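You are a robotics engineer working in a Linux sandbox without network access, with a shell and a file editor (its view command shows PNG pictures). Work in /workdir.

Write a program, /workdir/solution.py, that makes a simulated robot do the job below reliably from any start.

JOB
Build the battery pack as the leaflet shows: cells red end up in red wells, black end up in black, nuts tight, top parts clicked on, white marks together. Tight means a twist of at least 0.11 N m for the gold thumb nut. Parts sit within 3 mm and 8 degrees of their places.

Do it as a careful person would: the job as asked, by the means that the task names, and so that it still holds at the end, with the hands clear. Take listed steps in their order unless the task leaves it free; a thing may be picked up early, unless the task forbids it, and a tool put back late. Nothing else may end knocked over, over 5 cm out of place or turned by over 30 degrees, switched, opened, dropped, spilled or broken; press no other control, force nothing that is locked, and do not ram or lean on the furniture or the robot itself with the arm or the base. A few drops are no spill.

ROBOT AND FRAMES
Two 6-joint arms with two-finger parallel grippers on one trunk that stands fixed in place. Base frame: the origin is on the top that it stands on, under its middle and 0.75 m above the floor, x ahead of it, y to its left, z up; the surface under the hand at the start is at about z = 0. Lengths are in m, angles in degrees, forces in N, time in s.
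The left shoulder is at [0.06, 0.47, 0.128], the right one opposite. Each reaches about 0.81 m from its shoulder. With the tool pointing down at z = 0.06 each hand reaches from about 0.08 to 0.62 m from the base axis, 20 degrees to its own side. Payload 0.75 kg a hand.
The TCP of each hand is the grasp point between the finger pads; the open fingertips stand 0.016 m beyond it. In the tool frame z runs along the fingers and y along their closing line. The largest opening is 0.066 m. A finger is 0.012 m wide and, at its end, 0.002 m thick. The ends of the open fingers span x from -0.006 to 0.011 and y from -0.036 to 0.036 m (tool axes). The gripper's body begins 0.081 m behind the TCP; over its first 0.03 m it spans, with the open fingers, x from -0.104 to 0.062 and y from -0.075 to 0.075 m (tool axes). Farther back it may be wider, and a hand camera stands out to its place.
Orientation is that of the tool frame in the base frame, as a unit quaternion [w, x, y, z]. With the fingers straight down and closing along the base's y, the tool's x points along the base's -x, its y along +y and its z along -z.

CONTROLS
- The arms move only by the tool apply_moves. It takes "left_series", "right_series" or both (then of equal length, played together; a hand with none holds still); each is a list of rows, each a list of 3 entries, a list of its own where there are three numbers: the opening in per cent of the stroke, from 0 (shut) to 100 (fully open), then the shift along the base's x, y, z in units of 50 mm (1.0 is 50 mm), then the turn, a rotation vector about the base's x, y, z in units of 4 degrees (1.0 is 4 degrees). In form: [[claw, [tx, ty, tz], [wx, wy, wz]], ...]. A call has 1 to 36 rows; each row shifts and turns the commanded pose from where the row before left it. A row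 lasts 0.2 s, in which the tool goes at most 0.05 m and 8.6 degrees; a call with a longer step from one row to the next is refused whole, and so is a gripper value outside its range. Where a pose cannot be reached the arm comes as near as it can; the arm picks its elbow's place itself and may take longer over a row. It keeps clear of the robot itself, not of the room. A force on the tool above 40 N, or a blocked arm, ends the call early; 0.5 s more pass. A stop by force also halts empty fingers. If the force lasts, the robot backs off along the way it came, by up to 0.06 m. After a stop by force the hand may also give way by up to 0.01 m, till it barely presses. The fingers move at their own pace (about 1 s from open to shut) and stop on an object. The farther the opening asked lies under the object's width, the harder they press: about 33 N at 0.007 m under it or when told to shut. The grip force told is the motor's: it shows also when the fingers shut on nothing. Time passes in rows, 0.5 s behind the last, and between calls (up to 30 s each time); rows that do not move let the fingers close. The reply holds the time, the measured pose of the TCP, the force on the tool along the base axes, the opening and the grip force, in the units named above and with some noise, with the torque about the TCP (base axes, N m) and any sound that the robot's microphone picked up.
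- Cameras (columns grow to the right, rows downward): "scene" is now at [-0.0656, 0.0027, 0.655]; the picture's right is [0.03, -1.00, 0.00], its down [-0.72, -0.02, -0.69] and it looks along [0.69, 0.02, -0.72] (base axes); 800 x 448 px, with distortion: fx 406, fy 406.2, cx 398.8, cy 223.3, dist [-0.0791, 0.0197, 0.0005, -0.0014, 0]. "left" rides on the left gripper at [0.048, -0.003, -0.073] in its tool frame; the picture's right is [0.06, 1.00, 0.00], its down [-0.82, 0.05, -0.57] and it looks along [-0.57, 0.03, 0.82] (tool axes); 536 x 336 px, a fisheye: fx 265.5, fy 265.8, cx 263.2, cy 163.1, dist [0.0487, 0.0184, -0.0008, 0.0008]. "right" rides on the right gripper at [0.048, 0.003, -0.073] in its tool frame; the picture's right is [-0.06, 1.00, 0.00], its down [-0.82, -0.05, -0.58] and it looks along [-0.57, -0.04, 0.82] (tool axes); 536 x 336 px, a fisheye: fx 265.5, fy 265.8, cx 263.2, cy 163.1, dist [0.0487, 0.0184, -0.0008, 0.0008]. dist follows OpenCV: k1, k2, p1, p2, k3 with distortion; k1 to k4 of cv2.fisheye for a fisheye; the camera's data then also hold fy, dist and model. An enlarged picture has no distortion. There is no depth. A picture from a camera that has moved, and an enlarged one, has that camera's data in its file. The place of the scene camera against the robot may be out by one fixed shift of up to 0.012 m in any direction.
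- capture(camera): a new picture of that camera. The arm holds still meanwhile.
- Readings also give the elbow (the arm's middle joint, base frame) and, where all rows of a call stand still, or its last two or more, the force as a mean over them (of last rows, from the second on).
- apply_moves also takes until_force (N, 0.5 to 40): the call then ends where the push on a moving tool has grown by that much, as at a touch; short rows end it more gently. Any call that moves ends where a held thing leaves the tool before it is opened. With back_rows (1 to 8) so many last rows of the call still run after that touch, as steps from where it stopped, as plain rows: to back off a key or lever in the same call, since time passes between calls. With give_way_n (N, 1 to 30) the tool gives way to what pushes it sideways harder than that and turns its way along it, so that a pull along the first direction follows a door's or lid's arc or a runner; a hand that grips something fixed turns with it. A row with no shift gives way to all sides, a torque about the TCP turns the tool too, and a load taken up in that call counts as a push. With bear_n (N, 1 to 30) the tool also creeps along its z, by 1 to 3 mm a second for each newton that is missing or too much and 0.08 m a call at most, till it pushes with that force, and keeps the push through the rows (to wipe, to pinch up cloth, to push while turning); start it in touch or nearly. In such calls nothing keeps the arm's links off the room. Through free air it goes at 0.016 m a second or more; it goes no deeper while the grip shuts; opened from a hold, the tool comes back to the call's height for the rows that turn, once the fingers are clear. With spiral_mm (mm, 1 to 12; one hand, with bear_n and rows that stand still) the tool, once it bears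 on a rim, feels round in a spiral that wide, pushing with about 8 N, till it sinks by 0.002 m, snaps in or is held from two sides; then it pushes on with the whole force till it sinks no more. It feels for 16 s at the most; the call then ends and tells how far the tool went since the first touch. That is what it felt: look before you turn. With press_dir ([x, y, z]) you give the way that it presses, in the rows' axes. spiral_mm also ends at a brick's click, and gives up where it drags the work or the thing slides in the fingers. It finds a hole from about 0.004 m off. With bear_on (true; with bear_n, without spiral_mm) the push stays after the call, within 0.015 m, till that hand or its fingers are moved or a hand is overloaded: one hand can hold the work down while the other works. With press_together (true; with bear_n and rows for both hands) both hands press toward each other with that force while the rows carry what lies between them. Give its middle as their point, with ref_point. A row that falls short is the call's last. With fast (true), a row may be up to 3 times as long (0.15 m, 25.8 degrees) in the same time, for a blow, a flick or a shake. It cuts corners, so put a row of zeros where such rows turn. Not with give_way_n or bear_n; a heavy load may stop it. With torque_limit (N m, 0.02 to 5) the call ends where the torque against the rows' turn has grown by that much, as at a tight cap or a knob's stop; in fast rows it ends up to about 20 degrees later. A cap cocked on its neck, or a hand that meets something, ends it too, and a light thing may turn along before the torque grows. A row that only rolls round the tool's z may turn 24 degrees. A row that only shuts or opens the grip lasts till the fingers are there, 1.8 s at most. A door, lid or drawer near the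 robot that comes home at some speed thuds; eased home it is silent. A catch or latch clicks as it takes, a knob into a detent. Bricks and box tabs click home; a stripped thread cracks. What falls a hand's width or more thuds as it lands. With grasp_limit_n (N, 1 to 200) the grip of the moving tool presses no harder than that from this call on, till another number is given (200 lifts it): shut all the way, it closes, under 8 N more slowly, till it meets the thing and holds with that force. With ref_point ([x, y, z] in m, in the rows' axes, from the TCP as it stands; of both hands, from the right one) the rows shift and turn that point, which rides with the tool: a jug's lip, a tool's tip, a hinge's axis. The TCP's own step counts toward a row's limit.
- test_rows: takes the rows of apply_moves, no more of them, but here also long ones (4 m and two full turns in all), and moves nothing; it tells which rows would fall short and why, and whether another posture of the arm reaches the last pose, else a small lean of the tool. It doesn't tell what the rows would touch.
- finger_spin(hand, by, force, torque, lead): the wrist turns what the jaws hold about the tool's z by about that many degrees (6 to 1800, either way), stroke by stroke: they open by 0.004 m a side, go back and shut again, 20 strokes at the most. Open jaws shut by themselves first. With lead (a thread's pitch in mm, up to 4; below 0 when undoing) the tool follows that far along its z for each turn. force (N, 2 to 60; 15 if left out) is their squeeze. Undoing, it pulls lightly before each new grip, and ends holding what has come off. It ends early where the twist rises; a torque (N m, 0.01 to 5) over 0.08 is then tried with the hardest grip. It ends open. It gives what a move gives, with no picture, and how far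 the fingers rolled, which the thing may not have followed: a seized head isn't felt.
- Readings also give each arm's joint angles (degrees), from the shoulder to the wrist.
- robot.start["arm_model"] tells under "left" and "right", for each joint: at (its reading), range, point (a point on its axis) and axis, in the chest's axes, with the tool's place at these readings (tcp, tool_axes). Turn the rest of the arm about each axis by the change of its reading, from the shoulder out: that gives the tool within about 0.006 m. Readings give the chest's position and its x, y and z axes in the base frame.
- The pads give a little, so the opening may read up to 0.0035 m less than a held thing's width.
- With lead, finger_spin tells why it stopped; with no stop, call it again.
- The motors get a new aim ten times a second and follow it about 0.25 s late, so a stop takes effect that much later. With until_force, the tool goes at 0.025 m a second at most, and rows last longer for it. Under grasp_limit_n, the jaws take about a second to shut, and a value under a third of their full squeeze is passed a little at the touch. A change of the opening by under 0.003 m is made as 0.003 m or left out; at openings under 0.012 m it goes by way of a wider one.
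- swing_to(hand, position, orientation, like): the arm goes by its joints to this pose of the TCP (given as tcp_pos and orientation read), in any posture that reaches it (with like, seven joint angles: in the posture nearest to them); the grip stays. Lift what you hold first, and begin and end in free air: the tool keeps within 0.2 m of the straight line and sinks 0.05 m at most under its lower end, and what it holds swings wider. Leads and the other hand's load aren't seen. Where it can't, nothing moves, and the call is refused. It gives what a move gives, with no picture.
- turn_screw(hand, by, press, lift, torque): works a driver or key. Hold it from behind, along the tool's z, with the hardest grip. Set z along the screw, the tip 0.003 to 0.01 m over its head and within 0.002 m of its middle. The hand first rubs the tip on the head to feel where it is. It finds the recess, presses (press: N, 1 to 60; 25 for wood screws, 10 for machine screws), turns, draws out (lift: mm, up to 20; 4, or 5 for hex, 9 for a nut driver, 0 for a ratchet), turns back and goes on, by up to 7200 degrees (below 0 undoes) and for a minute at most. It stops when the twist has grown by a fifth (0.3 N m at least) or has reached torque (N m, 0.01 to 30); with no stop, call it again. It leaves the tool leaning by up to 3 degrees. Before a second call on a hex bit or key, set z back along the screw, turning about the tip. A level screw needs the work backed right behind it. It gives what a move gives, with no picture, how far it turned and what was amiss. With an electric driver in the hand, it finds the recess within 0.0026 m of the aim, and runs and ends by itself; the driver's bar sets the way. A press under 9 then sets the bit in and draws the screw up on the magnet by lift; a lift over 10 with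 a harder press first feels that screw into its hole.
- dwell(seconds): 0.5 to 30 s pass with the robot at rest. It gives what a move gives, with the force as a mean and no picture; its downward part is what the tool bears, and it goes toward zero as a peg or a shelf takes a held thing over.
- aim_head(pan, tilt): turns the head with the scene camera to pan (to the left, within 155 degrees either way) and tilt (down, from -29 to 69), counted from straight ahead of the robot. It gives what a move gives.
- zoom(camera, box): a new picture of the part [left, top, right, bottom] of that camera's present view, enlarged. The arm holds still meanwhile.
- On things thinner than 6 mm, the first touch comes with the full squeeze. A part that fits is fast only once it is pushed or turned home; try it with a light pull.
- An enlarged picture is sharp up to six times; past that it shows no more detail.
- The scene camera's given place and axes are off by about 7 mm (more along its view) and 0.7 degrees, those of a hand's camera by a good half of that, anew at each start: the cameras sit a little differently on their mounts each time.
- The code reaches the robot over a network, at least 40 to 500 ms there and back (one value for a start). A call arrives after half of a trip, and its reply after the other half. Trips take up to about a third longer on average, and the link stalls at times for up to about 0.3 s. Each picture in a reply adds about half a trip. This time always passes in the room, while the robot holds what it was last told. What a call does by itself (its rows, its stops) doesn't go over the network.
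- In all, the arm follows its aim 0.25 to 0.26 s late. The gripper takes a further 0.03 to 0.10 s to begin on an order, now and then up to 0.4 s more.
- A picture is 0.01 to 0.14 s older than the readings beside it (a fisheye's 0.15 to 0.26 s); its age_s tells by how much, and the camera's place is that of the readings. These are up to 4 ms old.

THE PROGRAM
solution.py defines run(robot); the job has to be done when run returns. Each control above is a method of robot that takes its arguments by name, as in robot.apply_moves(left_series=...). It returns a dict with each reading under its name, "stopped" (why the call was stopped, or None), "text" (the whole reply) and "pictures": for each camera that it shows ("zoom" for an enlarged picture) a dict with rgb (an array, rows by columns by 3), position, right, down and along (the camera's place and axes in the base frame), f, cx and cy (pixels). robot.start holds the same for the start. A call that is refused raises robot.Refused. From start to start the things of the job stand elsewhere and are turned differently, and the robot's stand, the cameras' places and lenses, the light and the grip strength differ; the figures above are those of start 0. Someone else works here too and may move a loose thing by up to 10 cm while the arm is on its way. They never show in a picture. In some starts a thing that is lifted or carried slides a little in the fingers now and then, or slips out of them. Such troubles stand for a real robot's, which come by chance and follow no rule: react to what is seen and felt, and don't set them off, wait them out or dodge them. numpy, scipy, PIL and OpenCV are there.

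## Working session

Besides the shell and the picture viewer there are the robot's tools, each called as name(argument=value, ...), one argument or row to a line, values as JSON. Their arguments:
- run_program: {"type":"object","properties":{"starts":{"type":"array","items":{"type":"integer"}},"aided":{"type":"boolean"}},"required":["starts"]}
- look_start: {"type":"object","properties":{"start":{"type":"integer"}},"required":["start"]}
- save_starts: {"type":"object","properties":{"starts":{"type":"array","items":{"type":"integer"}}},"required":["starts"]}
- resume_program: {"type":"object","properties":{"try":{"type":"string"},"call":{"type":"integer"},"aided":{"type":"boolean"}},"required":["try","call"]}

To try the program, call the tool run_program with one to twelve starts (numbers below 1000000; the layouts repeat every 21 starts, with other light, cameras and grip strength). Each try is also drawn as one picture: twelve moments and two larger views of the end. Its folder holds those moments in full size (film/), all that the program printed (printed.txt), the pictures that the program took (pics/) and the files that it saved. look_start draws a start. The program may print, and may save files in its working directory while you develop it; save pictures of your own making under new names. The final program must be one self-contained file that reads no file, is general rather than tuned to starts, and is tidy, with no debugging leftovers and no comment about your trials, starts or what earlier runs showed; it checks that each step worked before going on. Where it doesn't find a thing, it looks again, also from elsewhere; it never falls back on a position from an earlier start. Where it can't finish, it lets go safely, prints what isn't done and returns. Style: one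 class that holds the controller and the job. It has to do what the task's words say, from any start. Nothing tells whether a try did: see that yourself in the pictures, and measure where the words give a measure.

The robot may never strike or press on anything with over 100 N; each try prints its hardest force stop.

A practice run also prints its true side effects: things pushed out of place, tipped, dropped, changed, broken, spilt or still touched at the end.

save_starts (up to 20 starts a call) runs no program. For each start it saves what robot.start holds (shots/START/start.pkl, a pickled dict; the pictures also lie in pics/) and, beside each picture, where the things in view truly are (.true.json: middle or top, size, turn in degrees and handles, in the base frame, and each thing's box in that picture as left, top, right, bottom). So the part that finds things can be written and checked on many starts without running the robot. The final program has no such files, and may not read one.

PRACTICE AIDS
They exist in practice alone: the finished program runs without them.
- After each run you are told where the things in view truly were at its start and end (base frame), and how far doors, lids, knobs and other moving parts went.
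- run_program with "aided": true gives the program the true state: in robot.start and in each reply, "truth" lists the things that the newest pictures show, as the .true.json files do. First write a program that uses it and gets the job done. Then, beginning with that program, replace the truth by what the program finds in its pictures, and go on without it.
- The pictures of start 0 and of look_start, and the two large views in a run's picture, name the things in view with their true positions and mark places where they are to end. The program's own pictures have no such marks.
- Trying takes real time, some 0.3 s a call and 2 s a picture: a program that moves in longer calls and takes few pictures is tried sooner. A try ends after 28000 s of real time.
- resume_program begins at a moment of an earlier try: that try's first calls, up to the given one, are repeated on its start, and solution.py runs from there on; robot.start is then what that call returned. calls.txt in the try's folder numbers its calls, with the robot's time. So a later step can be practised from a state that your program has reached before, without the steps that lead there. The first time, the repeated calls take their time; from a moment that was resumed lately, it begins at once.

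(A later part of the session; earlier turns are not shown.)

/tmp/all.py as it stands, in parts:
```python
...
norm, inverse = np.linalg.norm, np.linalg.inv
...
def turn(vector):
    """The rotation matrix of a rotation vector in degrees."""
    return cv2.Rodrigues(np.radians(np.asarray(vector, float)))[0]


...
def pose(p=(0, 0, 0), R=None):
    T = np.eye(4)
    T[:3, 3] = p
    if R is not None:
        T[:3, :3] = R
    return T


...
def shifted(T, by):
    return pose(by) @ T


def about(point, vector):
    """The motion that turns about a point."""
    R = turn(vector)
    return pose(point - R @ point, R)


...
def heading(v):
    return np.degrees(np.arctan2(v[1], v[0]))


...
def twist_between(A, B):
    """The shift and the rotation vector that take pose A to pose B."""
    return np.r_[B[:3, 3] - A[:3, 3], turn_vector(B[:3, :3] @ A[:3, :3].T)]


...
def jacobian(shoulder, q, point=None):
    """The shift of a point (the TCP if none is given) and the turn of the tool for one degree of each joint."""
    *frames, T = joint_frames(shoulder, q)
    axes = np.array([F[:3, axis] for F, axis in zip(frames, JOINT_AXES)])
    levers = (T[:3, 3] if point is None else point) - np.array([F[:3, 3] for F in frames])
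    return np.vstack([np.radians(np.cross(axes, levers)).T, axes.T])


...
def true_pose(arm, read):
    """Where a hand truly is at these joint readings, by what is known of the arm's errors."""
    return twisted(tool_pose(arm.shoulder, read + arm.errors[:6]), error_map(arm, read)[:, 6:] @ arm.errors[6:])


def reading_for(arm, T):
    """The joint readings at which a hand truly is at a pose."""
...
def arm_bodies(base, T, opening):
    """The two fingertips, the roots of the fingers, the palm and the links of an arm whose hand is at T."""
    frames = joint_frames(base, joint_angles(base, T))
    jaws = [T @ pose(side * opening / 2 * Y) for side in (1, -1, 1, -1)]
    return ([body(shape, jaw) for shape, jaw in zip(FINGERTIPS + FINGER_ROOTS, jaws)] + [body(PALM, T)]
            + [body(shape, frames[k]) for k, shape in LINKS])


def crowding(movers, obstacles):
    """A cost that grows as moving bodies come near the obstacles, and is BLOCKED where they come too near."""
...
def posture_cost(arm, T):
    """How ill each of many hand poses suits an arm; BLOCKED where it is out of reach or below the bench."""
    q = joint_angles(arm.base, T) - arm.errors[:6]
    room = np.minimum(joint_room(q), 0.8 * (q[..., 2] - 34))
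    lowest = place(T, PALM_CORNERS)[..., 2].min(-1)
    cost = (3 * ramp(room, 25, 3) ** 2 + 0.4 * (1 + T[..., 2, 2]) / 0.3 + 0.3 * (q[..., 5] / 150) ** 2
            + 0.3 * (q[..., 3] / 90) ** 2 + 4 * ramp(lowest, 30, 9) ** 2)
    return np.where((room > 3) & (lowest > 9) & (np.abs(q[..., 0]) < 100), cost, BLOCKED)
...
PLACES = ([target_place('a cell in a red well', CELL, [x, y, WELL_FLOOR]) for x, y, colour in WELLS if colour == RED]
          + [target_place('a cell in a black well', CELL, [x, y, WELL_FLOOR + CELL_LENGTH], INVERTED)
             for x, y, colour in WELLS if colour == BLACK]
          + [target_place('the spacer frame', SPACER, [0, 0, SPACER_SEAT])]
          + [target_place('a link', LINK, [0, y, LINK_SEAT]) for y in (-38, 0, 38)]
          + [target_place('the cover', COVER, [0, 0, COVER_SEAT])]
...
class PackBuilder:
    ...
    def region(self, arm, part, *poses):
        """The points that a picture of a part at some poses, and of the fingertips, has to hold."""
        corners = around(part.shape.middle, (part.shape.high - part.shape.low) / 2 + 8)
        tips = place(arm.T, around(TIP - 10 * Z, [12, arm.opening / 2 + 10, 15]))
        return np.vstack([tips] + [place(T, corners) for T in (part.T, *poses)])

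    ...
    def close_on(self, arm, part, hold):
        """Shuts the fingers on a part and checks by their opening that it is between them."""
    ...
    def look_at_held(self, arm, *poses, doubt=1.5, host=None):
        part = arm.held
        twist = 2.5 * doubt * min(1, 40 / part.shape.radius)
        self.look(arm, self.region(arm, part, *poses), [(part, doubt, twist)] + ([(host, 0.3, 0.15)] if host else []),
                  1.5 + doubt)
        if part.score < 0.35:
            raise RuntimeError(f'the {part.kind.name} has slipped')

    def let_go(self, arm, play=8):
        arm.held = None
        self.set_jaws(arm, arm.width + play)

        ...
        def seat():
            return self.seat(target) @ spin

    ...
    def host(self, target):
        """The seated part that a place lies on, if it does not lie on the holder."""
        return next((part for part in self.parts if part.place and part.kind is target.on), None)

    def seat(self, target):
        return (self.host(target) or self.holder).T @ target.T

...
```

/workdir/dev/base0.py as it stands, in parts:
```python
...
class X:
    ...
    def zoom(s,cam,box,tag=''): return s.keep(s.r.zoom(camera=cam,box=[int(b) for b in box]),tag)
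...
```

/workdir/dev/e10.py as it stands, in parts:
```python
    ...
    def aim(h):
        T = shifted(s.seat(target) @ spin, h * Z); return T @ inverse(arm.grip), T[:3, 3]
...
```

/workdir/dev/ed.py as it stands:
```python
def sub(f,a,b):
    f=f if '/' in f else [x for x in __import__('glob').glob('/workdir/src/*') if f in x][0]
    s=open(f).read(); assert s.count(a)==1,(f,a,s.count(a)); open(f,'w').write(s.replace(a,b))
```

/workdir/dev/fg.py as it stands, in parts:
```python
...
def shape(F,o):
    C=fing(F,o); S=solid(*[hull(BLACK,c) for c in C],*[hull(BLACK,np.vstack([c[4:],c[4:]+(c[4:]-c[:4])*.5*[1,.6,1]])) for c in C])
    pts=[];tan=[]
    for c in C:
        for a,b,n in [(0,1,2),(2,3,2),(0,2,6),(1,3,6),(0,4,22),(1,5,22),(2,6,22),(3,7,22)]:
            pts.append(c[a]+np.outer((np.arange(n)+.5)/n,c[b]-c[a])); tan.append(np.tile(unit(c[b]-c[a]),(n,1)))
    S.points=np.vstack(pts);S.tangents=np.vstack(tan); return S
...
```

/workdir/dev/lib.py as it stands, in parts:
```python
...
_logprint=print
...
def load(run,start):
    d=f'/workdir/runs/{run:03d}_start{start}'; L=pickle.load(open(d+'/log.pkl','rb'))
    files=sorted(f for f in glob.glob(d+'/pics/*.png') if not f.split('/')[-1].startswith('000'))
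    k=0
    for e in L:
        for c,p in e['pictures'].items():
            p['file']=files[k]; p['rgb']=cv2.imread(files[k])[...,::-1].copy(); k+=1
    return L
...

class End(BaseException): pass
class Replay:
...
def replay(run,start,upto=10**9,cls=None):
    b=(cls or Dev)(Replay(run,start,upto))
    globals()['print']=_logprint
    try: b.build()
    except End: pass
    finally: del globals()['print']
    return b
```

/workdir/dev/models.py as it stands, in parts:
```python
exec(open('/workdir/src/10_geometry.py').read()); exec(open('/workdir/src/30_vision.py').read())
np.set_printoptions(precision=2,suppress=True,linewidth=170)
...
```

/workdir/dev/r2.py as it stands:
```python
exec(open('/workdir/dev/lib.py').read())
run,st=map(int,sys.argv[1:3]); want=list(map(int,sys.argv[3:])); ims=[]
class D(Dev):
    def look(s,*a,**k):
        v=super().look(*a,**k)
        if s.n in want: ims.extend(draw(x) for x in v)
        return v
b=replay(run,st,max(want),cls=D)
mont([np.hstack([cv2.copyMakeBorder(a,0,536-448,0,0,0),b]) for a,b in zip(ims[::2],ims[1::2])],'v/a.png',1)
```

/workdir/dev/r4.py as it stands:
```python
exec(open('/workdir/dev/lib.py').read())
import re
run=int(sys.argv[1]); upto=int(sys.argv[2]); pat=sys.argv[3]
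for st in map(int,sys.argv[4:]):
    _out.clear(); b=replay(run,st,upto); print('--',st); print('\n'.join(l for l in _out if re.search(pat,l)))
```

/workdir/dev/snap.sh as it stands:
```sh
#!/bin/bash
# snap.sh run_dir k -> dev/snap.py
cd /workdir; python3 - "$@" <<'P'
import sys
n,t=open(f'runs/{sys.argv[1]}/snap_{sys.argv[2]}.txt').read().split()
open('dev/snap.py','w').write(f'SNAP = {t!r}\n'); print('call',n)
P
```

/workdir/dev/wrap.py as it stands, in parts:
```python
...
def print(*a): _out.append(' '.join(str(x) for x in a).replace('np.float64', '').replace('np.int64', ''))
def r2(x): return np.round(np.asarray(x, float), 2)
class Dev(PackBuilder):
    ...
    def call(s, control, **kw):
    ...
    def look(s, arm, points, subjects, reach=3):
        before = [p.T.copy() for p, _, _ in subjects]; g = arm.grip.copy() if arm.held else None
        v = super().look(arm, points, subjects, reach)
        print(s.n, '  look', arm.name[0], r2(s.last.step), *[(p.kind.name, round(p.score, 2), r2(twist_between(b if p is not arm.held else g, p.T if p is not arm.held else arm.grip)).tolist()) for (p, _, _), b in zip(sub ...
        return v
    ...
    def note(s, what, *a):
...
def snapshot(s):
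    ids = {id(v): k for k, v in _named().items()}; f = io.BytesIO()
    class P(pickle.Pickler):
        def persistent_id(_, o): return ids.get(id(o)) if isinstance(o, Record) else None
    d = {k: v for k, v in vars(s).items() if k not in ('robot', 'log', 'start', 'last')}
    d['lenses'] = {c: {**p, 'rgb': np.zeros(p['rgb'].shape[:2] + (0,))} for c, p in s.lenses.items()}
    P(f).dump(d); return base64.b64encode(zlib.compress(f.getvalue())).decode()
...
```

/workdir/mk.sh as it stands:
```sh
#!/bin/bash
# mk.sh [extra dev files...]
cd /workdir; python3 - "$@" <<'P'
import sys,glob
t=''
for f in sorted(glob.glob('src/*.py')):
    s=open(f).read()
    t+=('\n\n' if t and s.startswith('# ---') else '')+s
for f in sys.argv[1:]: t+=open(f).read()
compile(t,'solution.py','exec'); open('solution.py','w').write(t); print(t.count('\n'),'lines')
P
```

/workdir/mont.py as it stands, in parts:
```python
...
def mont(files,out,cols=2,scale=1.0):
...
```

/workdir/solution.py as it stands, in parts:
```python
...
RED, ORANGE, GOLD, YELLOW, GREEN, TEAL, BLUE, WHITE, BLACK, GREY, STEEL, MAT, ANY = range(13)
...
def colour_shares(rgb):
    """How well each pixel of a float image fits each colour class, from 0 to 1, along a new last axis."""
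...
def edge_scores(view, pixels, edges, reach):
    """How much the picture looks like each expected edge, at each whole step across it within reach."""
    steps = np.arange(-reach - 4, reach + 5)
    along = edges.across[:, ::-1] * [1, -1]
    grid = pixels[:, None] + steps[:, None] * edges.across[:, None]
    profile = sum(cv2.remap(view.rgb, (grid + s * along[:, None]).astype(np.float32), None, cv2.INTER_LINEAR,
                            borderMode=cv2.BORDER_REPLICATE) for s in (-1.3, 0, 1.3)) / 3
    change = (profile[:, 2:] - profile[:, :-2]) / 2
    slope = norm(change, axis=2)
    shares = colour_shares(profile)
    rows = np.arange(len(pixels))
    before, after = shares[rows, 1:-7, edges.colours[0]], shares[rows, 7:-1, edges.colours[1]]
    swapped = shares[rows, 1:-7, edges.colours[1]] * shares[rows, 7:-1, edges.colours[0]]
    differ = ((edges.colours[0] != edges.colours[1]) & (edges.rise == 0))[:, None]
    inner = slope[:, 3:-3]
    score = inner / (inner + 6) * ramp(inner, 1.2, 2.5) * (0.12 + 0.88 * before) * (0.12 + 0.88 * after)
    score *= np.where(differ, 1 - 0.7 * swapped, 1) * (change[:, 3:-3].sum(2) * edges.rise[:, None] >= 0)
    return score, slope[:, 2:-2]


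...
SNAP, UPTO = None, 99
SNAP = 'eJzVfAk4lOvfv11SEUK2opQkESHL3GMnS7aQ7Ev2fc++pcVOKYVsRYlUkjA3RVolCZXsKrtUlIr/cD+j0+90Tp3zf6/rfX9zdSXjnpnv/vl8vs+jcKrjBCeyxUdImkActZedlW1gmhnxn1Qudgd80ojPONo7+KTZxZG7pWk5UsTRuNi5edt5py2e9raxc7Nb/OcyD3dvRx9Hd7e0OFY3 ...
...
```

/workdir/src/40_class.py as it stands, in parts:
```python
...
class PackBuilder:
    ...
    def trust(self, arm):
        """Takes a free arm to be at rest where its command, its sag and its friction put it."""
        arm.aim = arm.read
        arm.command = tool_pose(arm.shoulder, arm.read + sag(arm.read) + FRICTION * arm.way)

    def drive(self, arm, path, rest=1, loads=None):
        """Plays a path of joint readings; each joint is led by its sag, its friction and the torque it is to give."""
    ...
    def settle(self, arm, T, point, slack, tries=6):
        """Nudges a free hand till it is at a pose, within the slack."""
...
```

resume_program(
  try="014_start9",
  call=617,
)

```text
start 9: the program ran to its end; ended at 794 s after 39 calls; force stops 0; side effects: bp nut1 is still touched; picture: runs/017_start9/film.png
truly, at the start (base frame, m): pack cell middle [0.575, -0.14, 0.038], turned 90.0 degrees; pack cell middle [0.575, -0.195, 0.038], turned 90.0 degrees; pack cell middle [0.564, -0.327, 0.038], turned 12.0 degrees; pack cell middle [0.387, 0.059, 0.038], turned -54.0 degrees; pack cell middle [0.515, -0.195, 0.038], turned 90.0 degrees; pack cell middle [0.521, -0.29, 0.038], turned -177.0 degrees; cell spacer frame middle [0.415, -0.22, 0.022], turned 90.0 degrees; cell link middle [0.433, 0.195, 0.016], turned -119.0 degrees; cell link middle [0.416, 0.261, 0.016], turned -71.0 degrees; cell link middle [0.512, 0.426, 0.016], turned 82.0 degrees; pack cover middle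 [0.432, 0.43, 0.019], turned -94.0 degrees; gold thumb nut middle [0.639, -0.41, 0.007], turned 20.0 degrees; balance module middle [0.561, 0.199, 0.011], turned -84.0 degrees; green plug-in fuse middle [0.585, 0.43, 0.011], turned 32.0 degrees; yellow dust cap middle [0.592, 0.342, 0.013], turned 6.0 degrees; battery pack leaflet middle [0.224, 0.09, 0.133], turned 90.0 degrees
truly, at the end (base frame, m): pack cell middle [0.47, -0.008, 0.05], turned 60.0 degrees; pack cell middle [0.469, 0.067, 0.05], turned 106.0 degrees; pack cell middle [0.469, 0.03, 0.05], turned -167.0 degrees; cell spacer frame middle [0.486, 0.03, 0.066], turned 91.0 degrees; cell link middle [0.486, -0.008, 0.087], turned -89.0 degrees; cell link middle [0.486, 0.03, 0.087], turned -88.0 degrees; cell link middle [0.485, 0.068, 0.087], turned 91.0 degrees; pack cover middle [0.486, 0.029, 0.106], turned 91.0 degrees; gold thumb nut middle [0.639, -0.41, 0.007], turned 20.0 degrees; gold thumb nut middle [0.485, 0.108, 0.116], turned -137.0 degrees; balance module middle [0.561, 0.199, 0.011], turned -84.0 degrees; green plug-in fuse middle [0.585, 0.43, 0.011], turned 32.0 degrees; yellow dust cap middle [0.592, 0.342, 0.013], turned 6.0 degrees; cell holder middle [0.486, 0.03, 0.058], turned 91.0 degrees; battery kit tray middle [0.49, 0.03, 0.01], turned 90.0 degrees; battery pack leaflet middle [0.224, 0.09, 0.133], turned 90.0 degrees
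```

```bash
cd /workdir; cat runs/017_start9/dev.txt; tail -3 runs/017_start9/calls.txt; ls runs/017_start9/pics | tail -30
```

```text
seat [469.52 106.77 102.  ]
620 plan 6.4 [('left', 15, 22, [4, 36, 78, -16, 61, 71]), ('left', 15, 22, [-42, 33, 63, 3, 70, -13])]
624   look l [ 0.73 -0.34 -0.15  0.04  0.08 -0.1 ] ('nut', (0.39), [1.02, 0.68, -0.99, -0.3, -1.36, 0.0])
627   look l [ 0.    0.1   0.18 -0.    0.02 -0.04] ('nut', (0.45), [-0.12, -0.12, 0.03, -0.48, -0.22, 0.0])
638   look l [-0.52 -0.1   0.06  0.01 -0.2   0.06] ('nut', (0.61), [0.53, 0.13, -0.7, -0.25, 0.15, 0.08])
638     looked [-1.41 -0.19 42.1 ] [ 0.51 -0.71  0.27] F [-13.8, 13.8, -5.9] open 20.4
644   look l [ 0.04  0.07 -0.25  0.03 -0.01  0.09] ('nut', (0.8), [-0.02, -0.05, -0.01, 0.19, -0.16, -0.05])
644     looked [ 0.31  0.32 15.22] [-0.11  0.32 -0.19] F [-7.7, 6.2, -2.5] open 20.4
650   look l [ 0.07 -0.02  0.07  0.03 -0.02  0.02] ('nut', (0.86), [-0.01, -0.03, -0.0, 0.32, -0.08, -0.09])
650     looked [ 0.5  -0.18 14.62] [-0.38  0.35 -0.81] F [-2.0, 1.2, 2.4] open 20.4
651     feel [-0.47  0.54  6.54] [ 0.5   1.15 -1.85] F [-10.9, 9.7, -2.3] open 20.4
652     feel [-0.42  0.49  6.42] [ 0.62  1.24 -1.74] F [-5.5, 4.7, 3.2] open 20.4
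653     feel [-0.46  0.49  6.53] [ 0.66  1.34 -1.87] F [-14.0, 12.6, -0.9] open 20.4
654     feel [-0.37  0.52  6.39] [ 0.74  1.35 -1.5 ] F [-8.8, 8.1, 2.8] open 20.4
656   look l [ 0.03  0.08  0.14  0.02 -0.02  0.03] ('nut', (0.71), [-0.15, 0.02, -0.18, -0.14, -1.38, 0.03])
656     looked [-0.13  0.1   6.66] [ 0.08  0.11 -1.69] F [-8.8, 8.1, 2.8] open 20.4
calls 656 cpu 6
654 793.5 s apply_moves
655 793.6 s zoom
656 793.7 s zoom
670_zoom.json
670_zoom.png
671_zoom.json
671_zoom.png
672_zoom.json
672_zoom.png
675_zoom.json
675_zoom.png
676_zoom.json
676_zoom.png
678_zoom.json
678_zoom.png
679_zoom.json
679_zoom.png
689_zoom.json
689_zoom.png
690_zoom.json
690_zoom.png
695_zoom.json
695_zoom.png
696_zoom.json
696_zoom.png
701_zoom.json
701_zoom.png
702_zoom.json
702_zoom.png
708_zoom.json
708_zoom.png
709_zoom.json
709_zoom.png
```

```bash
cd /workdir && dev/snap.sh 017_start9 b
cat > dev/e11.py <<'E'
def build(s):
    target = PLACES[11]; arm = s.arms[0]; part = arm.held
    hold = inverse(arm.grip)
    def arc(T, centre):
        obstacles = s.obstacles(arm, part); out = []
        for sign in (1, -1):
            a = 0
            while abs(a) < 80:
                H = about(centre, (a + 5 * sign) * Z) @ T
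                if posture_cost(arm, H) + crowding(arm_bodies(arm.base, H, 32), obstacles) > 10: break
                a += 5 * sign
            out.append(a)
        return out
    def swing(T, centre, a, b, force, step=7.5):
        n = int(abs(b - a) / step) + 1
        path = [reading_for(arm, about(centre, x * Z) @ T) for x in np.linspace(a, b, n + 1)[1:]]
        loads = [np.degrees(jacobian(arm.base, q + arm.errors[:6], centre)[:3]).T @ (-force * Z) for q in path]
        s.drive(arm, path, 1, np.array(loads))
        e = s.log[-1]; M = np.array(e['left_moment'])
        print(s.n, 'swing', round(b), 'lag', r2(twist_between(true_pose(arm, arm.aim), arm.T)), 'M', M, 'Mtool', round(M @ arm.T[:3, 2], 3), 'F', e['left_wrist_force'], 'z', round(arm.T[2, 3], 2))
    centre = s.seat(target)[:3, 3] + 14 * Z
    T = arm.T; ccw, cw = arc(T, centre); print('arc', ccw, cw)
    s.trust(arm)
    for x in range(0, cw, -20): swing(T, centre, x, max(x - 20, cw), 3)
    for k in range(4):
        s.look_at_held(arm, doubt=0.6); s.note('looked', arm, s.seat(target))
        s.let_go(arm, 9); s.trust(arm)
        part.T = pose(part.T[:3, 3])
        s.look(arm, s.region(arm, part), [(part, 0.6, 1)], 2); print('   height', r2(part.T[:3, 3] - s.seat(target)[:3, 3]))
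        centre = part.T[:3, 3] + 7 * Z
        T = pose(part.T[:3, 3], turn(heading(T[:3, 1]) * Z - heading(hold[:3, 1]) * Z)) @ hold
        swing(T, centre, cw, ccw, 0)
        s.settle(arm, about(centre, ccw * Z) @ T, centre, [0.6, 0.6, 0.8, 1, 1, 3], 3)
        s.look(arm, s.region(arm, part), [(part, 0.6, 1)], 2); print('   height', r2(part.T[:3, 3] - s.seat(target)[:3, 3]))
        s.close_on(arm, part, Record(T=inverse(part.T) @ arm.T, width=22)); s.trust(arm)
        for x in range(ccw, cw, -40): swing(T, centre, x, max(x - 40, cw), 3)
    s.let_go(arm, 9); s.trust(arm)
    s.look(arm, s.region(arm, part), [(part, 0.6, 1)], 2); print('   height', r2(part.T[:3, 3] - s.seat(target)[:3, 3]))
    open('snap_c.txt', 'w').write(f'{s.n} ' + snapshot(s))
Dev.build = build
E
./mk.sh dev/wrap.py dev/snap.py dev/e11.py
```

```text
call 656
1747 lines
```

resume_program(
  try="017_start9",
  call=656,
)

```text
start 9: the program ran to its end; ended at 819 s after 22 calls; force stops 0; side effects: bp nut1 is still touched; picture: runs/018_start9/film.png
truly, at the start (base frame, m): pack cell middle [0.575, -0.14, 0.038], turned 90.0 degrees; pack cell middle [0.575, -0.195, 0.038], turned 90.0 degrees; pack cell middle [0.564, -0.327, 0.038], turned 12.0 degrees; pack cell middle [0.387, 0.059, 0.038], turned -54.0 degrees; pack cell middle [0.515, -0.195, 0.038], turned 90.0 degrees; pack cell middle [0.521, -0.29, 0.038], turned -177.0 degrees; cell spacer frame middle [0.415, -0.22, 0.022], turned 90.0 degrees; cell link middle [0.433, 0.195, 0.016], turned -119.0 degrees; cell link middle [0.416, 0.261, 0.016], turned -71.0 degrees; cell link middle [0.512, 0.426, 0.016], turned 82.0 degrees; pack cover middle [0.432, 0.43, 0.019], turned -94.0 degrees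; gold thumb nut middle [0.639, -0.41, 0.007], turned 20.0 degrees; balance module middle [0.561, 0.199, 0.011], turned -84.0 degrees; green plug-in fuse middle [0.585, 0.43, 0.011], turned 32.0 degrees; yellow dust cap middle [0.592, 0.342, 0.013], turned 6.0 degrees; battery pack leaflet middle [0.224, 0.09, 0.133], turned 90.0 degrees
truly, at the end (base frame, m): pack cell middle [0.471, -0.008, 0.05], turned 61.0 degrees; pack cell middle [0.469, 0.068, 0.05], turned 106.0 degrees; pack cell middle [0.47, 0.03, 0.05], turned -167.0 degrees; cell spacer frame middle [0.486, 0.03, 0.066], turned 91.0 degrees; cell link middle [0.487, -0.008, 0.087], turned -89.0 degrees; cell link middle [0.486, 0.03, 0.087], turned -88.0 degrees; cell link middle [0.485, 0.068, 0.087], turned 92.0 degrees; pack cover middle [0.487, 0.03, 0.106], turned 91.0 degrees; gold thumb nut middle [0.639, -0.41, 0.007], turned 20.0 degrees; gold thumb nut middle [0.484, 0.108, 0.115], turned -3.0 degrees; balance module middle [0.561, 0.199, 0.011], turned -84.0 degrees; green plug-in fuse middle [0.585, 0.429, 0.011], turned 32.0 degrees; yellow dust cap middle [0.592, 0.342, 0.013], turned 6.0 degrees; cell holder middle [0.486, 0.03, 0.058], turned 91.0 degrees; battery kit tray middle [0.49, 0.03, 0.01], turned 90.0 degrees; battery pack leaflet middle [0.224, 0.09, 0.133], turned 90.0 degrees
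```

```bash
cd /workdir; cat runs/018_start9/dev.txt
```

```text
arc 65 -80
657 swing -20 lag [ 0.08 -0.03  0.28  0.26 -0.05 -0.03] M [-0.14 -0.33 -0.01] Mtool 0.048 F [-15.4, 13.4, 5.1] z 132.68
658 swing -40 lag [-0.09  0.01  0.01  0.41 -0.44  0.27] M [-0.19 -0.28  0.03] Mtool 0.015 F [-13.9, 11.3, 5.9] z 132.41
659 swing -60 lag [-0.18 -0.12  0.14  0.29 -0.74  0.08] M [-0.21 -0.27  0.06] Mtool 0.002 F [-14.6, 11.5, 4.5] z 132.54
660 swing -80 lag [-0.21 -0.02 -0.01 -0.09 -0.75 -0.06] M [-0.15 -0.17  0.09] Mtool -0.039 F [-12.8, 9.7, 6.0] z 132.39
662   look l [-0.2  -0.04  0.25  0.06  0.06 -0.06] ('nut', (0.36), [-0.33, 0.07, 0.14, -0.1, -1.15, 0.02])
662     looked [ 0.1  -0.22  6.35] [  -0.34   -1.08 -111.8 ] F [-12.8, 9.7, 6.0] open 20.4
665   look l [ 0.13 -0.11  0.03 -0.02 -0.03 -0.01] ('nut', (0.38), [-0.03, 0.19, 0.03, -0.61, 0.63, 0.0])
   height [ 0.04 -0.07  6.39]
666 swing 65 lag [-1.34  1.26 -3.41 -1.2  -0.25  0.01] M [-0.31 -0.17 -0.11] Mtool 0.026 F [-13.7, 15.3, -4.9] z 128.5
671   look l [ 0.1   0.04 -0.28  0.05 -0.26 -0.06] ('nut', (0.57), [0.17, 0.12, -0.06, 0.58, -0.49, -0.0])
   height [0.29 0.1  6.33]
673 swing 25 lag [-0.59  0.65 -0.83  0.66  0.24 -0.43] M [0.43 0.14 0.1 ] Mtool -0.0 F [12.6, -13.2, 7.1] z 131.41
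674 swing -15 lag [-0.77  0.92 -0.58  0.48 -0.16 -0.21] M [ 0.13 -0.2  -0.03] Mtool 0.083 F [-4.1, 2.5, 4.3] z 131.61
675 swing -55 lag [-0.57  1.12 -0.93  0.32 -0.49 -0.18] M [-0.19 -0.41  0.12] Mtool -0.026 F [-12.8, 11.2, -0.3] z 131.23
676 swing -80 lag [-0.4   1.16 -1.08  0.16 -0.4  -0.19] M [-0.16 -0.34  0.14] Mtool -0.049 F [-11.9, 8.9, 0.3] z 131.06
678   look l [ 0.02 -0.04  0.42  0.05  0.09  0.  ] ('nut', (0.33), [-0.27, -0.03, -0.01, -0.4, -1.64, 0.12])
Traceback (most recent call last):
  File "solution.py", line 1680, in run
    try: b.build()
         ~~~~~~~^^
  File "solution.py", line 1733, in build
    s.look_at_held(arm, doubt=0.6); s.note('looked', arm, s.seat(target))
    ~~~~~~~~~~~~~~^^^^^^^^^^^^^^^^
  File "solution.py", line 1430, in look_at_held
    raise RuntimeError(f'the {part.kind.name} has slipped')
RuntimeError: the nut has slipped

calls 678 cpu 3
```

```bash
cd /workdir && ls runs/018_start9/pics | tail -18 | grep png; python3 - <<'E'
import cv2,glob,sys,numpy as np
sys.path.append('.'); from mont import mont
f=sorted(glob.glob('runs/018_start9/pics/*zoom.png'))[-8:]
g=sorted(glob.glob('runs/017_start9/pics/*zoom.png'))[-12:-8]
ims=[cv2.imread(x) for x in g[:2]+f[:2]+f[4:6]]
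mont([cv2.copyMakeBorder(im,0,536-im.shape[0],0,800-im.shape[1],0) for im in ims],'v/a.png',2)
E
```

```text
710_zoom.png
715_zoom.png
716_zoom.png
718_zoom.png
719_zoom.png
724_zoom.png
725_zoom.png
731_zoom.png
732_zoom.png
(1608, 1600, 3)
```

View /workdir/v/a.png

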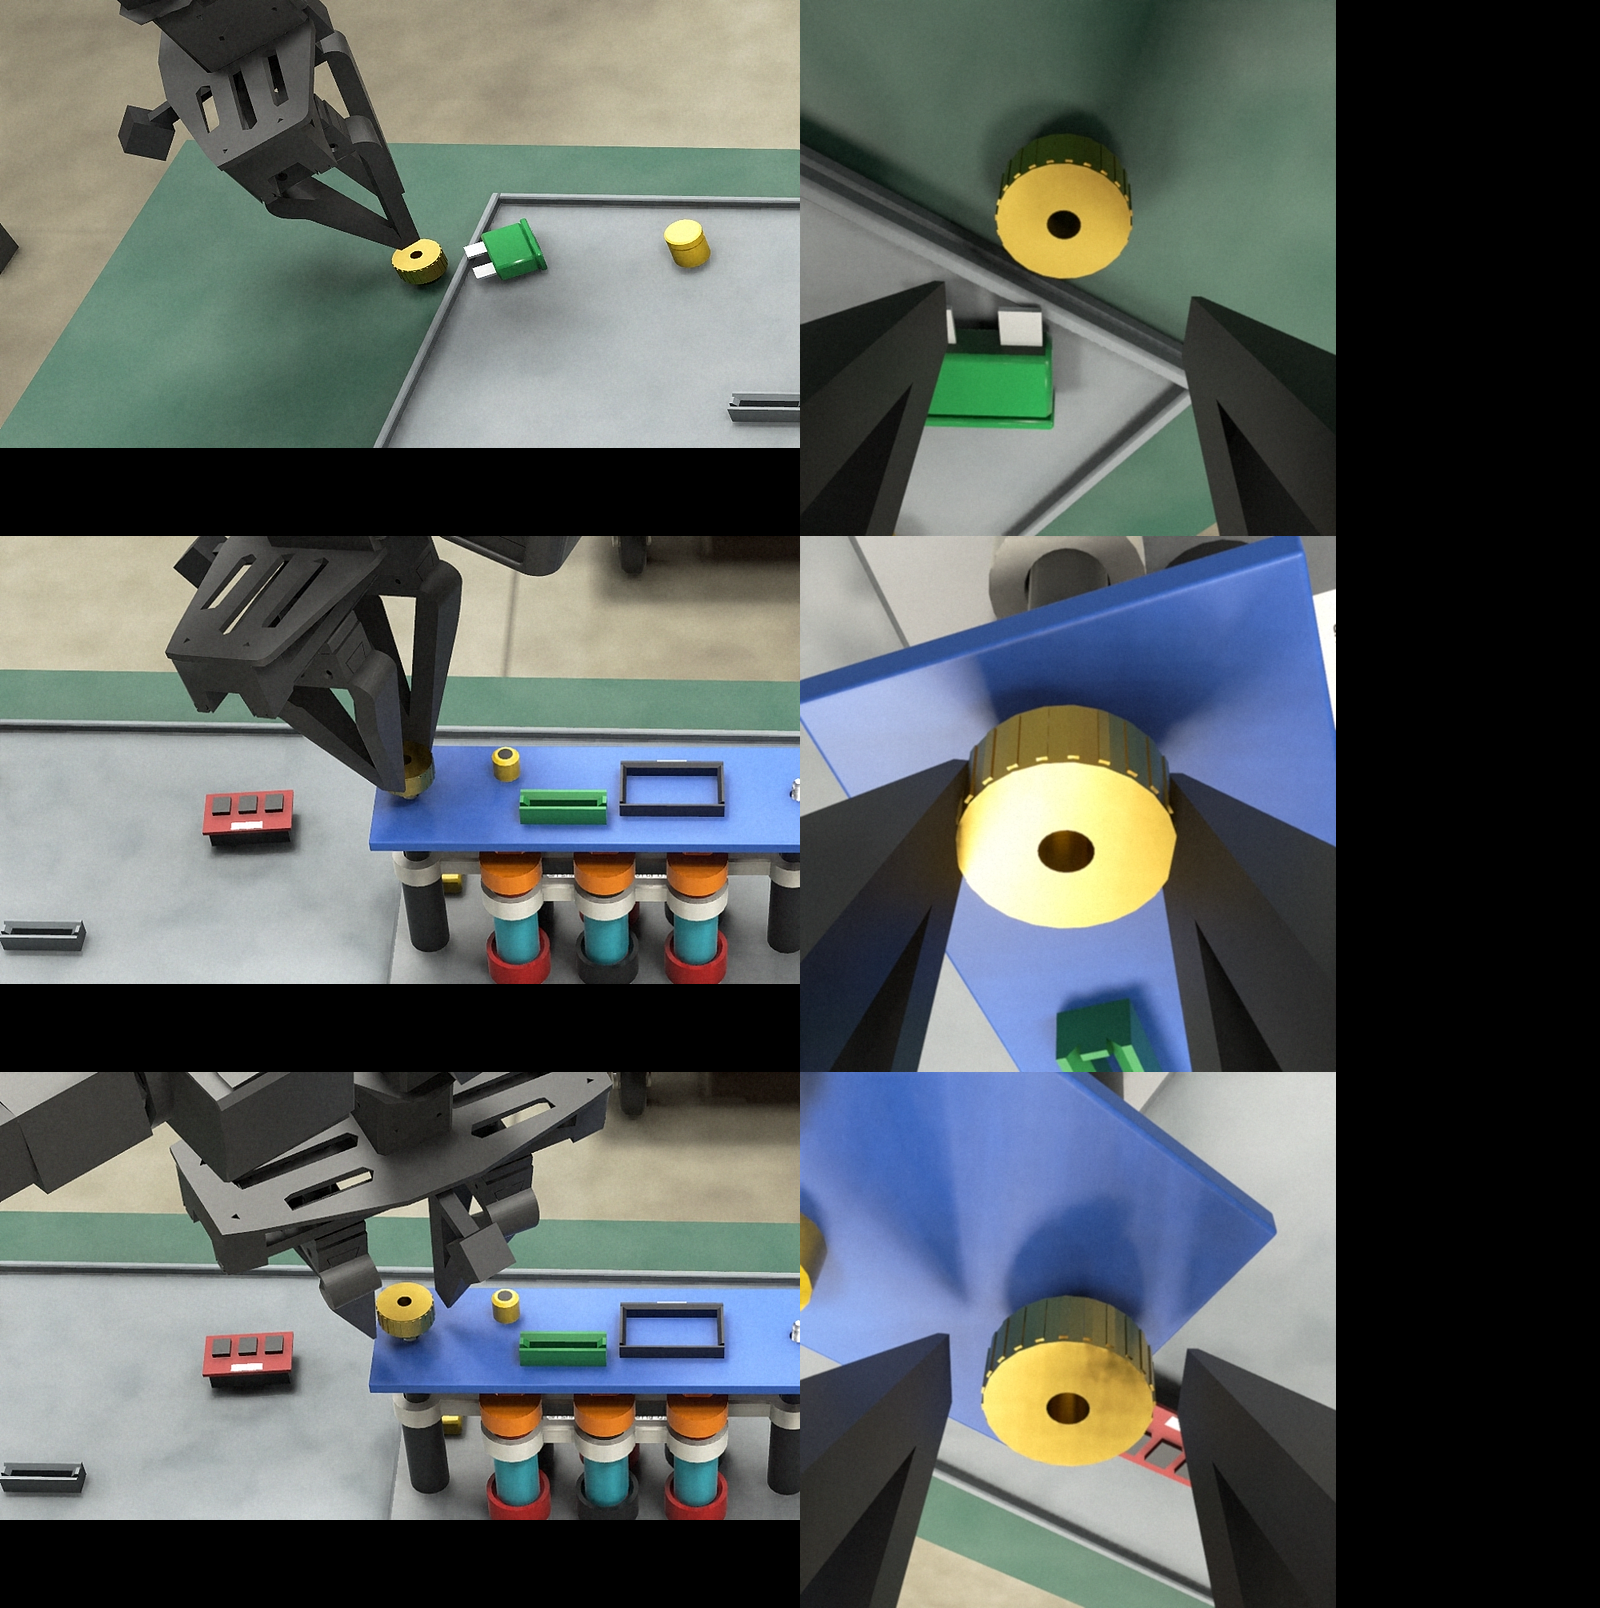

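```bash
cd /workdir && python3 - <<'E'
exec(open('dev/ed.py').read())
sub('dev/lib.py',"""    k=0
    for e in L:""","""    k=len(files)-sum(len(e['pictures']) for e in L)
    for e in L:""")
sub('dev/lib.py',"""    b=(cls or Dev)(Replay(run,start,upto))
""","""    globals().update(SNAP=None,UPTO=99); Dev.build=_build0
    exec(open(f'/workdir/runs/{run:03d}_start{start}/solution.py').read().split('SNAP, UPTO = None, 99')[1],globals())
    b=(cls or Dev)(Replay(run,start,upto))
""")
sub('dev/lib.py',"class End(BaseException): pass","_build0=Dev.build\nclass End(BaseException): pass")
sub('dev/lib.py',"    except End: pass\n","    except End: pass\n    except RuntimeError as e: _logprint('RuntimeError',e)\n")
sub('30_vision',"""    shares = colour_shares(profile)
""","""    shares = colour_shares(profile)
    shares[..., GOLD] = np.maximum(shares[..., GOLD], 0.6)  # polished metal also mirrors what is around it
""")
E
python3 dev/r4.py 17 999 'look ' 9; python3 dev/r4.py 18 999 'look |height|Runt' 9; python3 dev/r2.py 18 9 662 665 671
```

```text
-- 9
624   look l [ 0.74 -0.34 -0.16  0.02  0.09 -0.1 ] ('nut', (0.39), [1.11, 0.73, -0.99, -0.13, -1.71, 0.01])
627   look l [ 0.01  0.1   0.19 -0.    0.03 -0.04] ('nut', (0.46), [-0.17, -0.12, 0.06, -0.47, -0.19, -0.0])
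638   look l [-0.52 -0.07  0.08  0.01 -0.19  0.06] ('nut', (0.63), [0.5, 0.11, -0.65, -0.23, 0.15, 0.05])
644   look l [ 0.03  0.04 -0.28  0.04 -0.01  0.1 ] ('nut', (0.85), [-0.01, -0.04, -0.02, 0.2, -0.16, -0.05])
650   look l [ 0.08 -0.01  0.08  0.03 -0.02  0.02] ('nut', (0.89), [-0.0, -0.04, -0.02, 0.32, -0.08, -0.09])
656   look l [ 0.03  0.06  0.12  0.02 -0.02  0.03] ('nut', (0.73), [-0.19, 0.02, -0.12, -0.1, -1.47, 0.02])
-- 9
662   look l [-0.21 -0.05  0.24  0.06  0.06 -0.05] ('nut', (0.55), [-0.35, -0.04, 0.08, 0.15, -1.29, -0.04])
665   look l [ 0.13 -0.11  0.05 -0.02 -0.03 -0.01] ('nut', (0.56), [0.06, 0.17, -0.0, -0.57, 0.53, 0.0])
   height [ 0.04 -0.05  6.4 ]
671   look l [ 0.07  0.03 -0.26  0.04 -0.26 -0.07] ('nut', (0.73), [0.15, 0.07, -0.05, 0.48, -0.38, -0.0])
   height [0.26 0.06 6.35]
678   look l [ 0.03 -0.04  0.39  0.04  0.09  0.01] ('nut', (0.5), [-0.35, -0.17, -0.04, 0.01, -2.04, 0.03])
(1608, 1336, 3)
```

View /workdir/v/a.png

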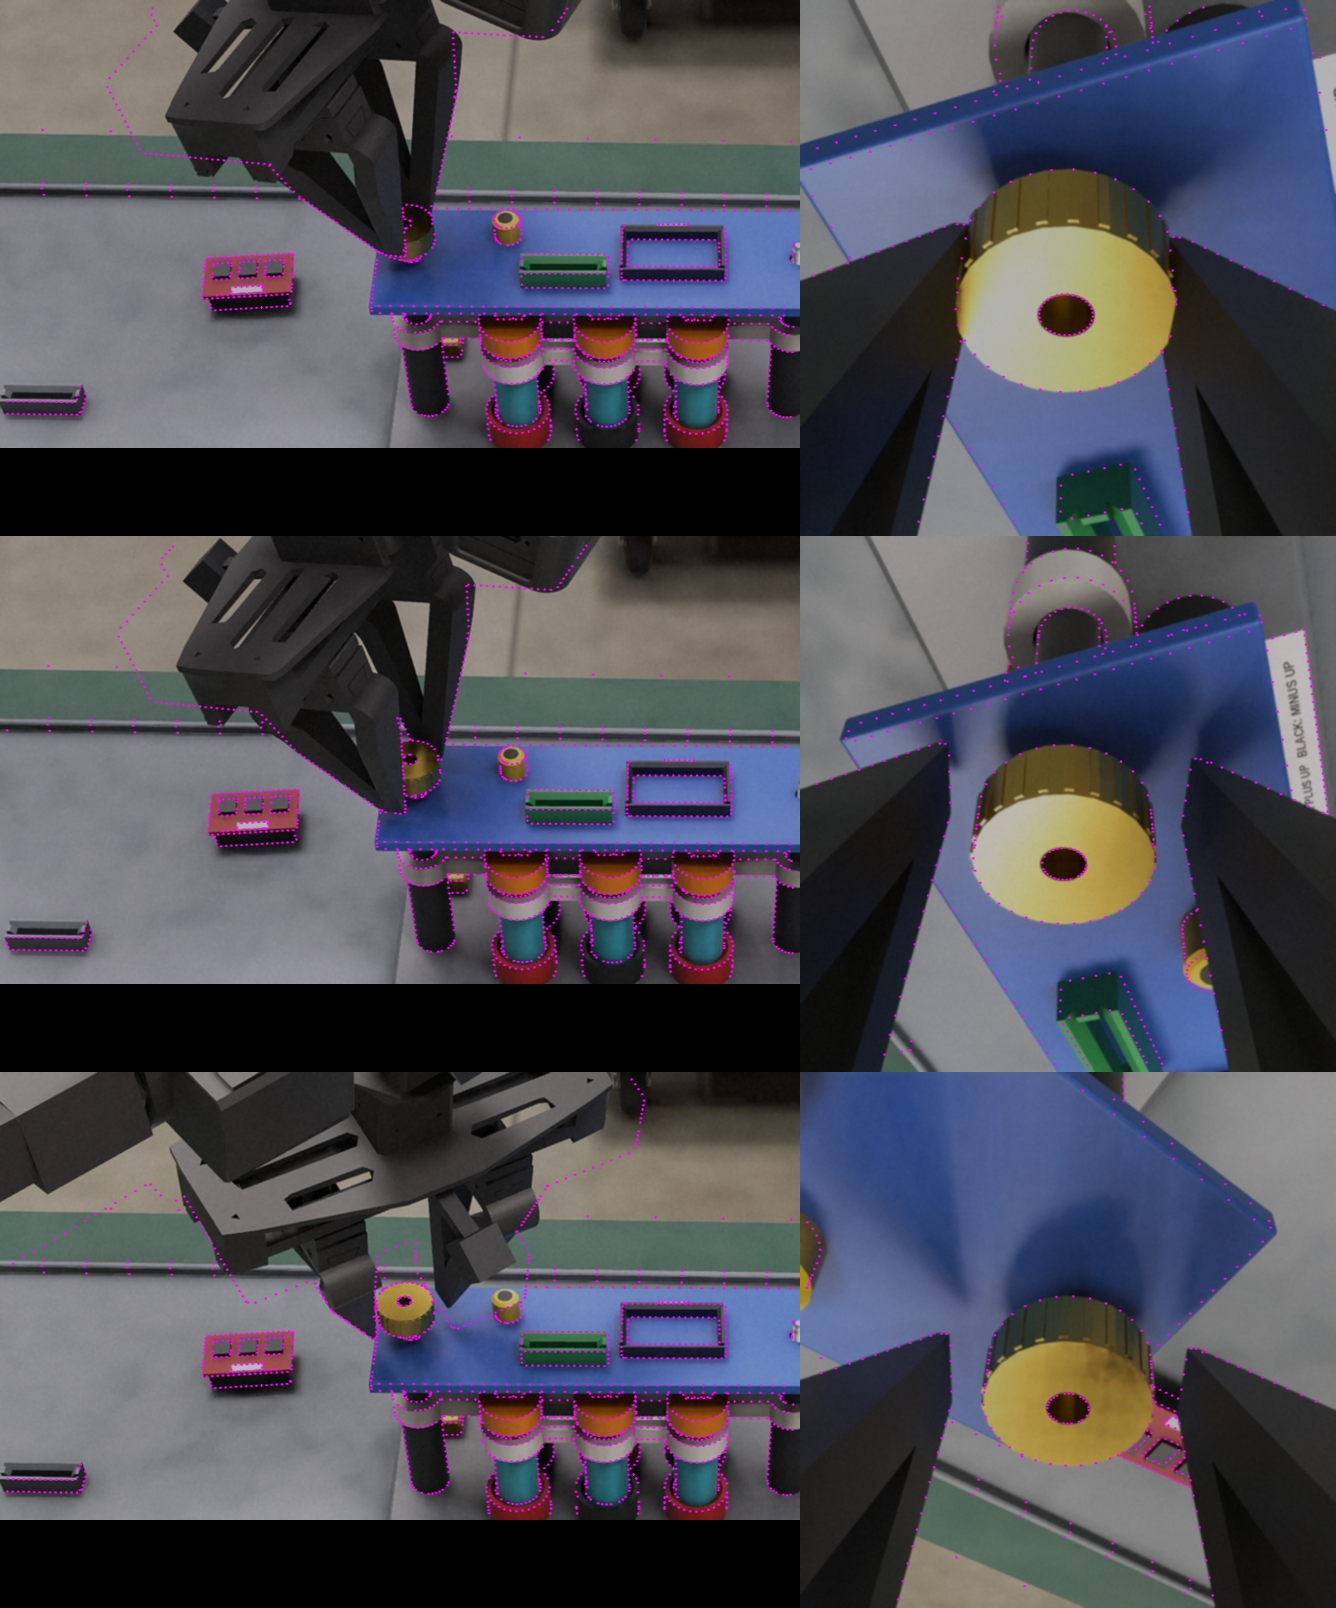

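```bash
cd /workdir && cat > dev/e12.py <<'E'
def build(s):
    target = PLACES[11]; arm = s.arms[0]; part = arm.held; cover = s.host(PLACES[13])
    hold = inverse(arm.grip)
    def truth():
        for e in s.log[::-1]:
            if e.get('truth'):
                t = e['truth']; t = t if isinstance(t, list) else t.get('things', t)
                return [{k: v for k, v in x.items() if k not in ('box', 'size', 'name', 'boxes')} for x in t if 'nut' in str(x.get('name'))]
    def swing(T, centre, a, b, force, step=7.5, **kw):
        n = int(abs(b - a) / step) + 1
        path = [reading_for(arm, about(centre, x * Z) @ T) for x in np.linspace(a, b, n + 1)[1:]]
        loads = [np.degrees(jacobian(arm.base, q + arm.errors[:6], centre)[:3]).T @ (-force * Z) for q in path]
        s.drive(arm, path, 3 if force else 1, np.array(loads))
        e = s.log[-1]; M = np.array(e['left_moment'])
        if force: print(s.n, 'swing', round(b), 'lag', r2(twist_between(true_pose(arm, arm.aim), arm.T)), 'q6', round(arm.read[5] - arm.aim[5], 2), 'M', M, 'Mtool', round(M @ arm.T[:3, 2], 3), 'F', e['left_wrist_force'], 'grip', e['left_gripper_force'], round(arm.opening, 1))
    centre = s.seat(target)[:3, 3] + 14 * Z
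    T = arm.T; ccw, cw = 60, -90
    s.trust(arm)
    swing(T, centre, 0, cw, 3)
    s.call('apply_moves', left_series=[[0, [0, 0, 0], [0, 0, 0]]], grasp_limit_n=8)
    last = []
    for k in range(22):
        s.let_go(arm, 14); s.trust(arm)
        part.T = pose(part.T[:3, 3]); centre = part.T[:3, 3] + 7 * Z
        T = pose(part.T[:3, 3], turn(heading(T[:3, 1]) * Z - heading(hold[:3, 1]) * Z)) @ hold
        swing(shifted(T, 2 * Z), centre, cw, ccw, 0); s.trust(arm)
        s.look(arm, s.region(arm, part), [(part, 0.6, 1), (cover, .3, .15)], 2); h = part.T[:3, 3] - s.seat(target)[:3, 3]; print('   height', r2(h), 'holder', r2(twist_between(s.tray.T, s.holder.T)[[0, 1, 5]]), truth())
        part.T = pose(part.T[:3, 3]); centre = part.T[:3, 3] + 7 * Z
        T = pose(part.T[:3, 3], turn(heading(T[:3, 1]) * Z - heading(hold[:3, 1]) * Z)) @ hold
        s.settle(arm, about(centre, ccw * Z) @ T, centre, [0.6, 0.6, 0.8, 1, 1, 3], 3)
        open(f'snap_n{k}.txt', 'w').write(f'{s.n} ' + snapshot(s))
        last.append(h[2])
        if len(last) > 4 and last[-1] > last[-4] - 0.25: break
        s.close_on(arm, part, Record(T=inverse(part.T) @ arm.T, width=22)); s.trust(arm)
        swing(T, centre, ccw, cw, 1.5)
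Dev.build = build
E
./mk.sh dev/wrap.py dev/snap.py dev/e12.py
```

```text
1744 lines
```

resume_program(
  try="017_start9",
  call=656,
  aided=true,
)

```text
start 9: the program ran to its end; ended at 1072 s after 138 calls; force stops 0; side effects: none; picture: runs/019_start9/film.png
truly, at the start (base frame, m): pack cell middle [0.575, -0.14, 0.038], turned 90.0 degrees; pack cell middle [0.575, -0.195, 0.038], turned 90.0 degrees; pack cell middle [0.564, -0.327, 0.038], turned 12.0 degrees; pack cell middle [0.387, 0.059, 0.038], turned -54.0 degrees; pack cell middle [0.515, -0.195, 0.038], turned 90.0 degrees; pack cell middle [0.521, -0.29, 0.038], turned -177.0 degrees; cell spacer frame middle [0.415, -0.22, 0.022], turned 90.0 degrees; cell link middle [0.433, 0.195, 0.016], turned -119.0 degrees; cell link middle [0.416, 0.261, 0.016], turned -71.0 degrees; cell link middle [0.512, 0.426, 0.016], turned 82.0 degrees; pack cover middle [0.432, 0.43, 0.019], turned -94.0 degrees; gold thumb nut middle [0.639, -0.41, 0.007], turned 20.0 degrees; balance module middle [0.561, 0.199, 0.011], turned -84.0 degrees; green plug-in fuse middle [0.585, 0.43, 0.011], turned 32.0 degrees; yellow dust cap middle [0.592, 0.342, 0.013], turned 6.0 degrees; battery pack leaflet middle [0.224, 0.09, 0.133], turned 90.0 degrees
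truly, at the end (base frame, m): pack cell middle [0.477, 0.006, 0.05], turned 70.0 degrees; pack cell middle [0.463, 0.08, 0.05], turned 115.0 degrees; pack cell middle [0.47, 0.043, 0.05], turned -158.0 degrees; cell spacer frame middle [0.487, 0.046, 0.066], turned 100.0 degrees; cell link middle [0.493, 0.009, 0.087], turned -80.0 degrees; cell link middle [0.486, 0.046, 0.087], turned -79.0 degrees; cell link middle [0.48, 0.083, 0.087], turned 101.0 degrees; pack cover middle [0.486, 0.047, 0.106], turned 101.0 degrees; gold thumb nut middle [0.639, -0.41, 0.007], turned 20.0 degrees; gold thumb nut middle [0.472, 0.123, 0.111], turned -132.0 degrees; balance module middle [0.561, 0.199, 0.011], turned -84.0 degrees; green plug-in fuse middle [0.585, 0.429, 0.011], turned 32.0 degrees; yellow dust cap middle [0.592, 0.342, 0.013], turned 6.0 degrees; cell holder middle [0.486, 0.046, 0.058], turned 100.0 degrees; battery kit tray middle [0.49, 0.03, 0.01], turned 90.0 degrees; battery pack leaflet middle [0.224, 0.09, 0.133], turned 90.0 degrees
```

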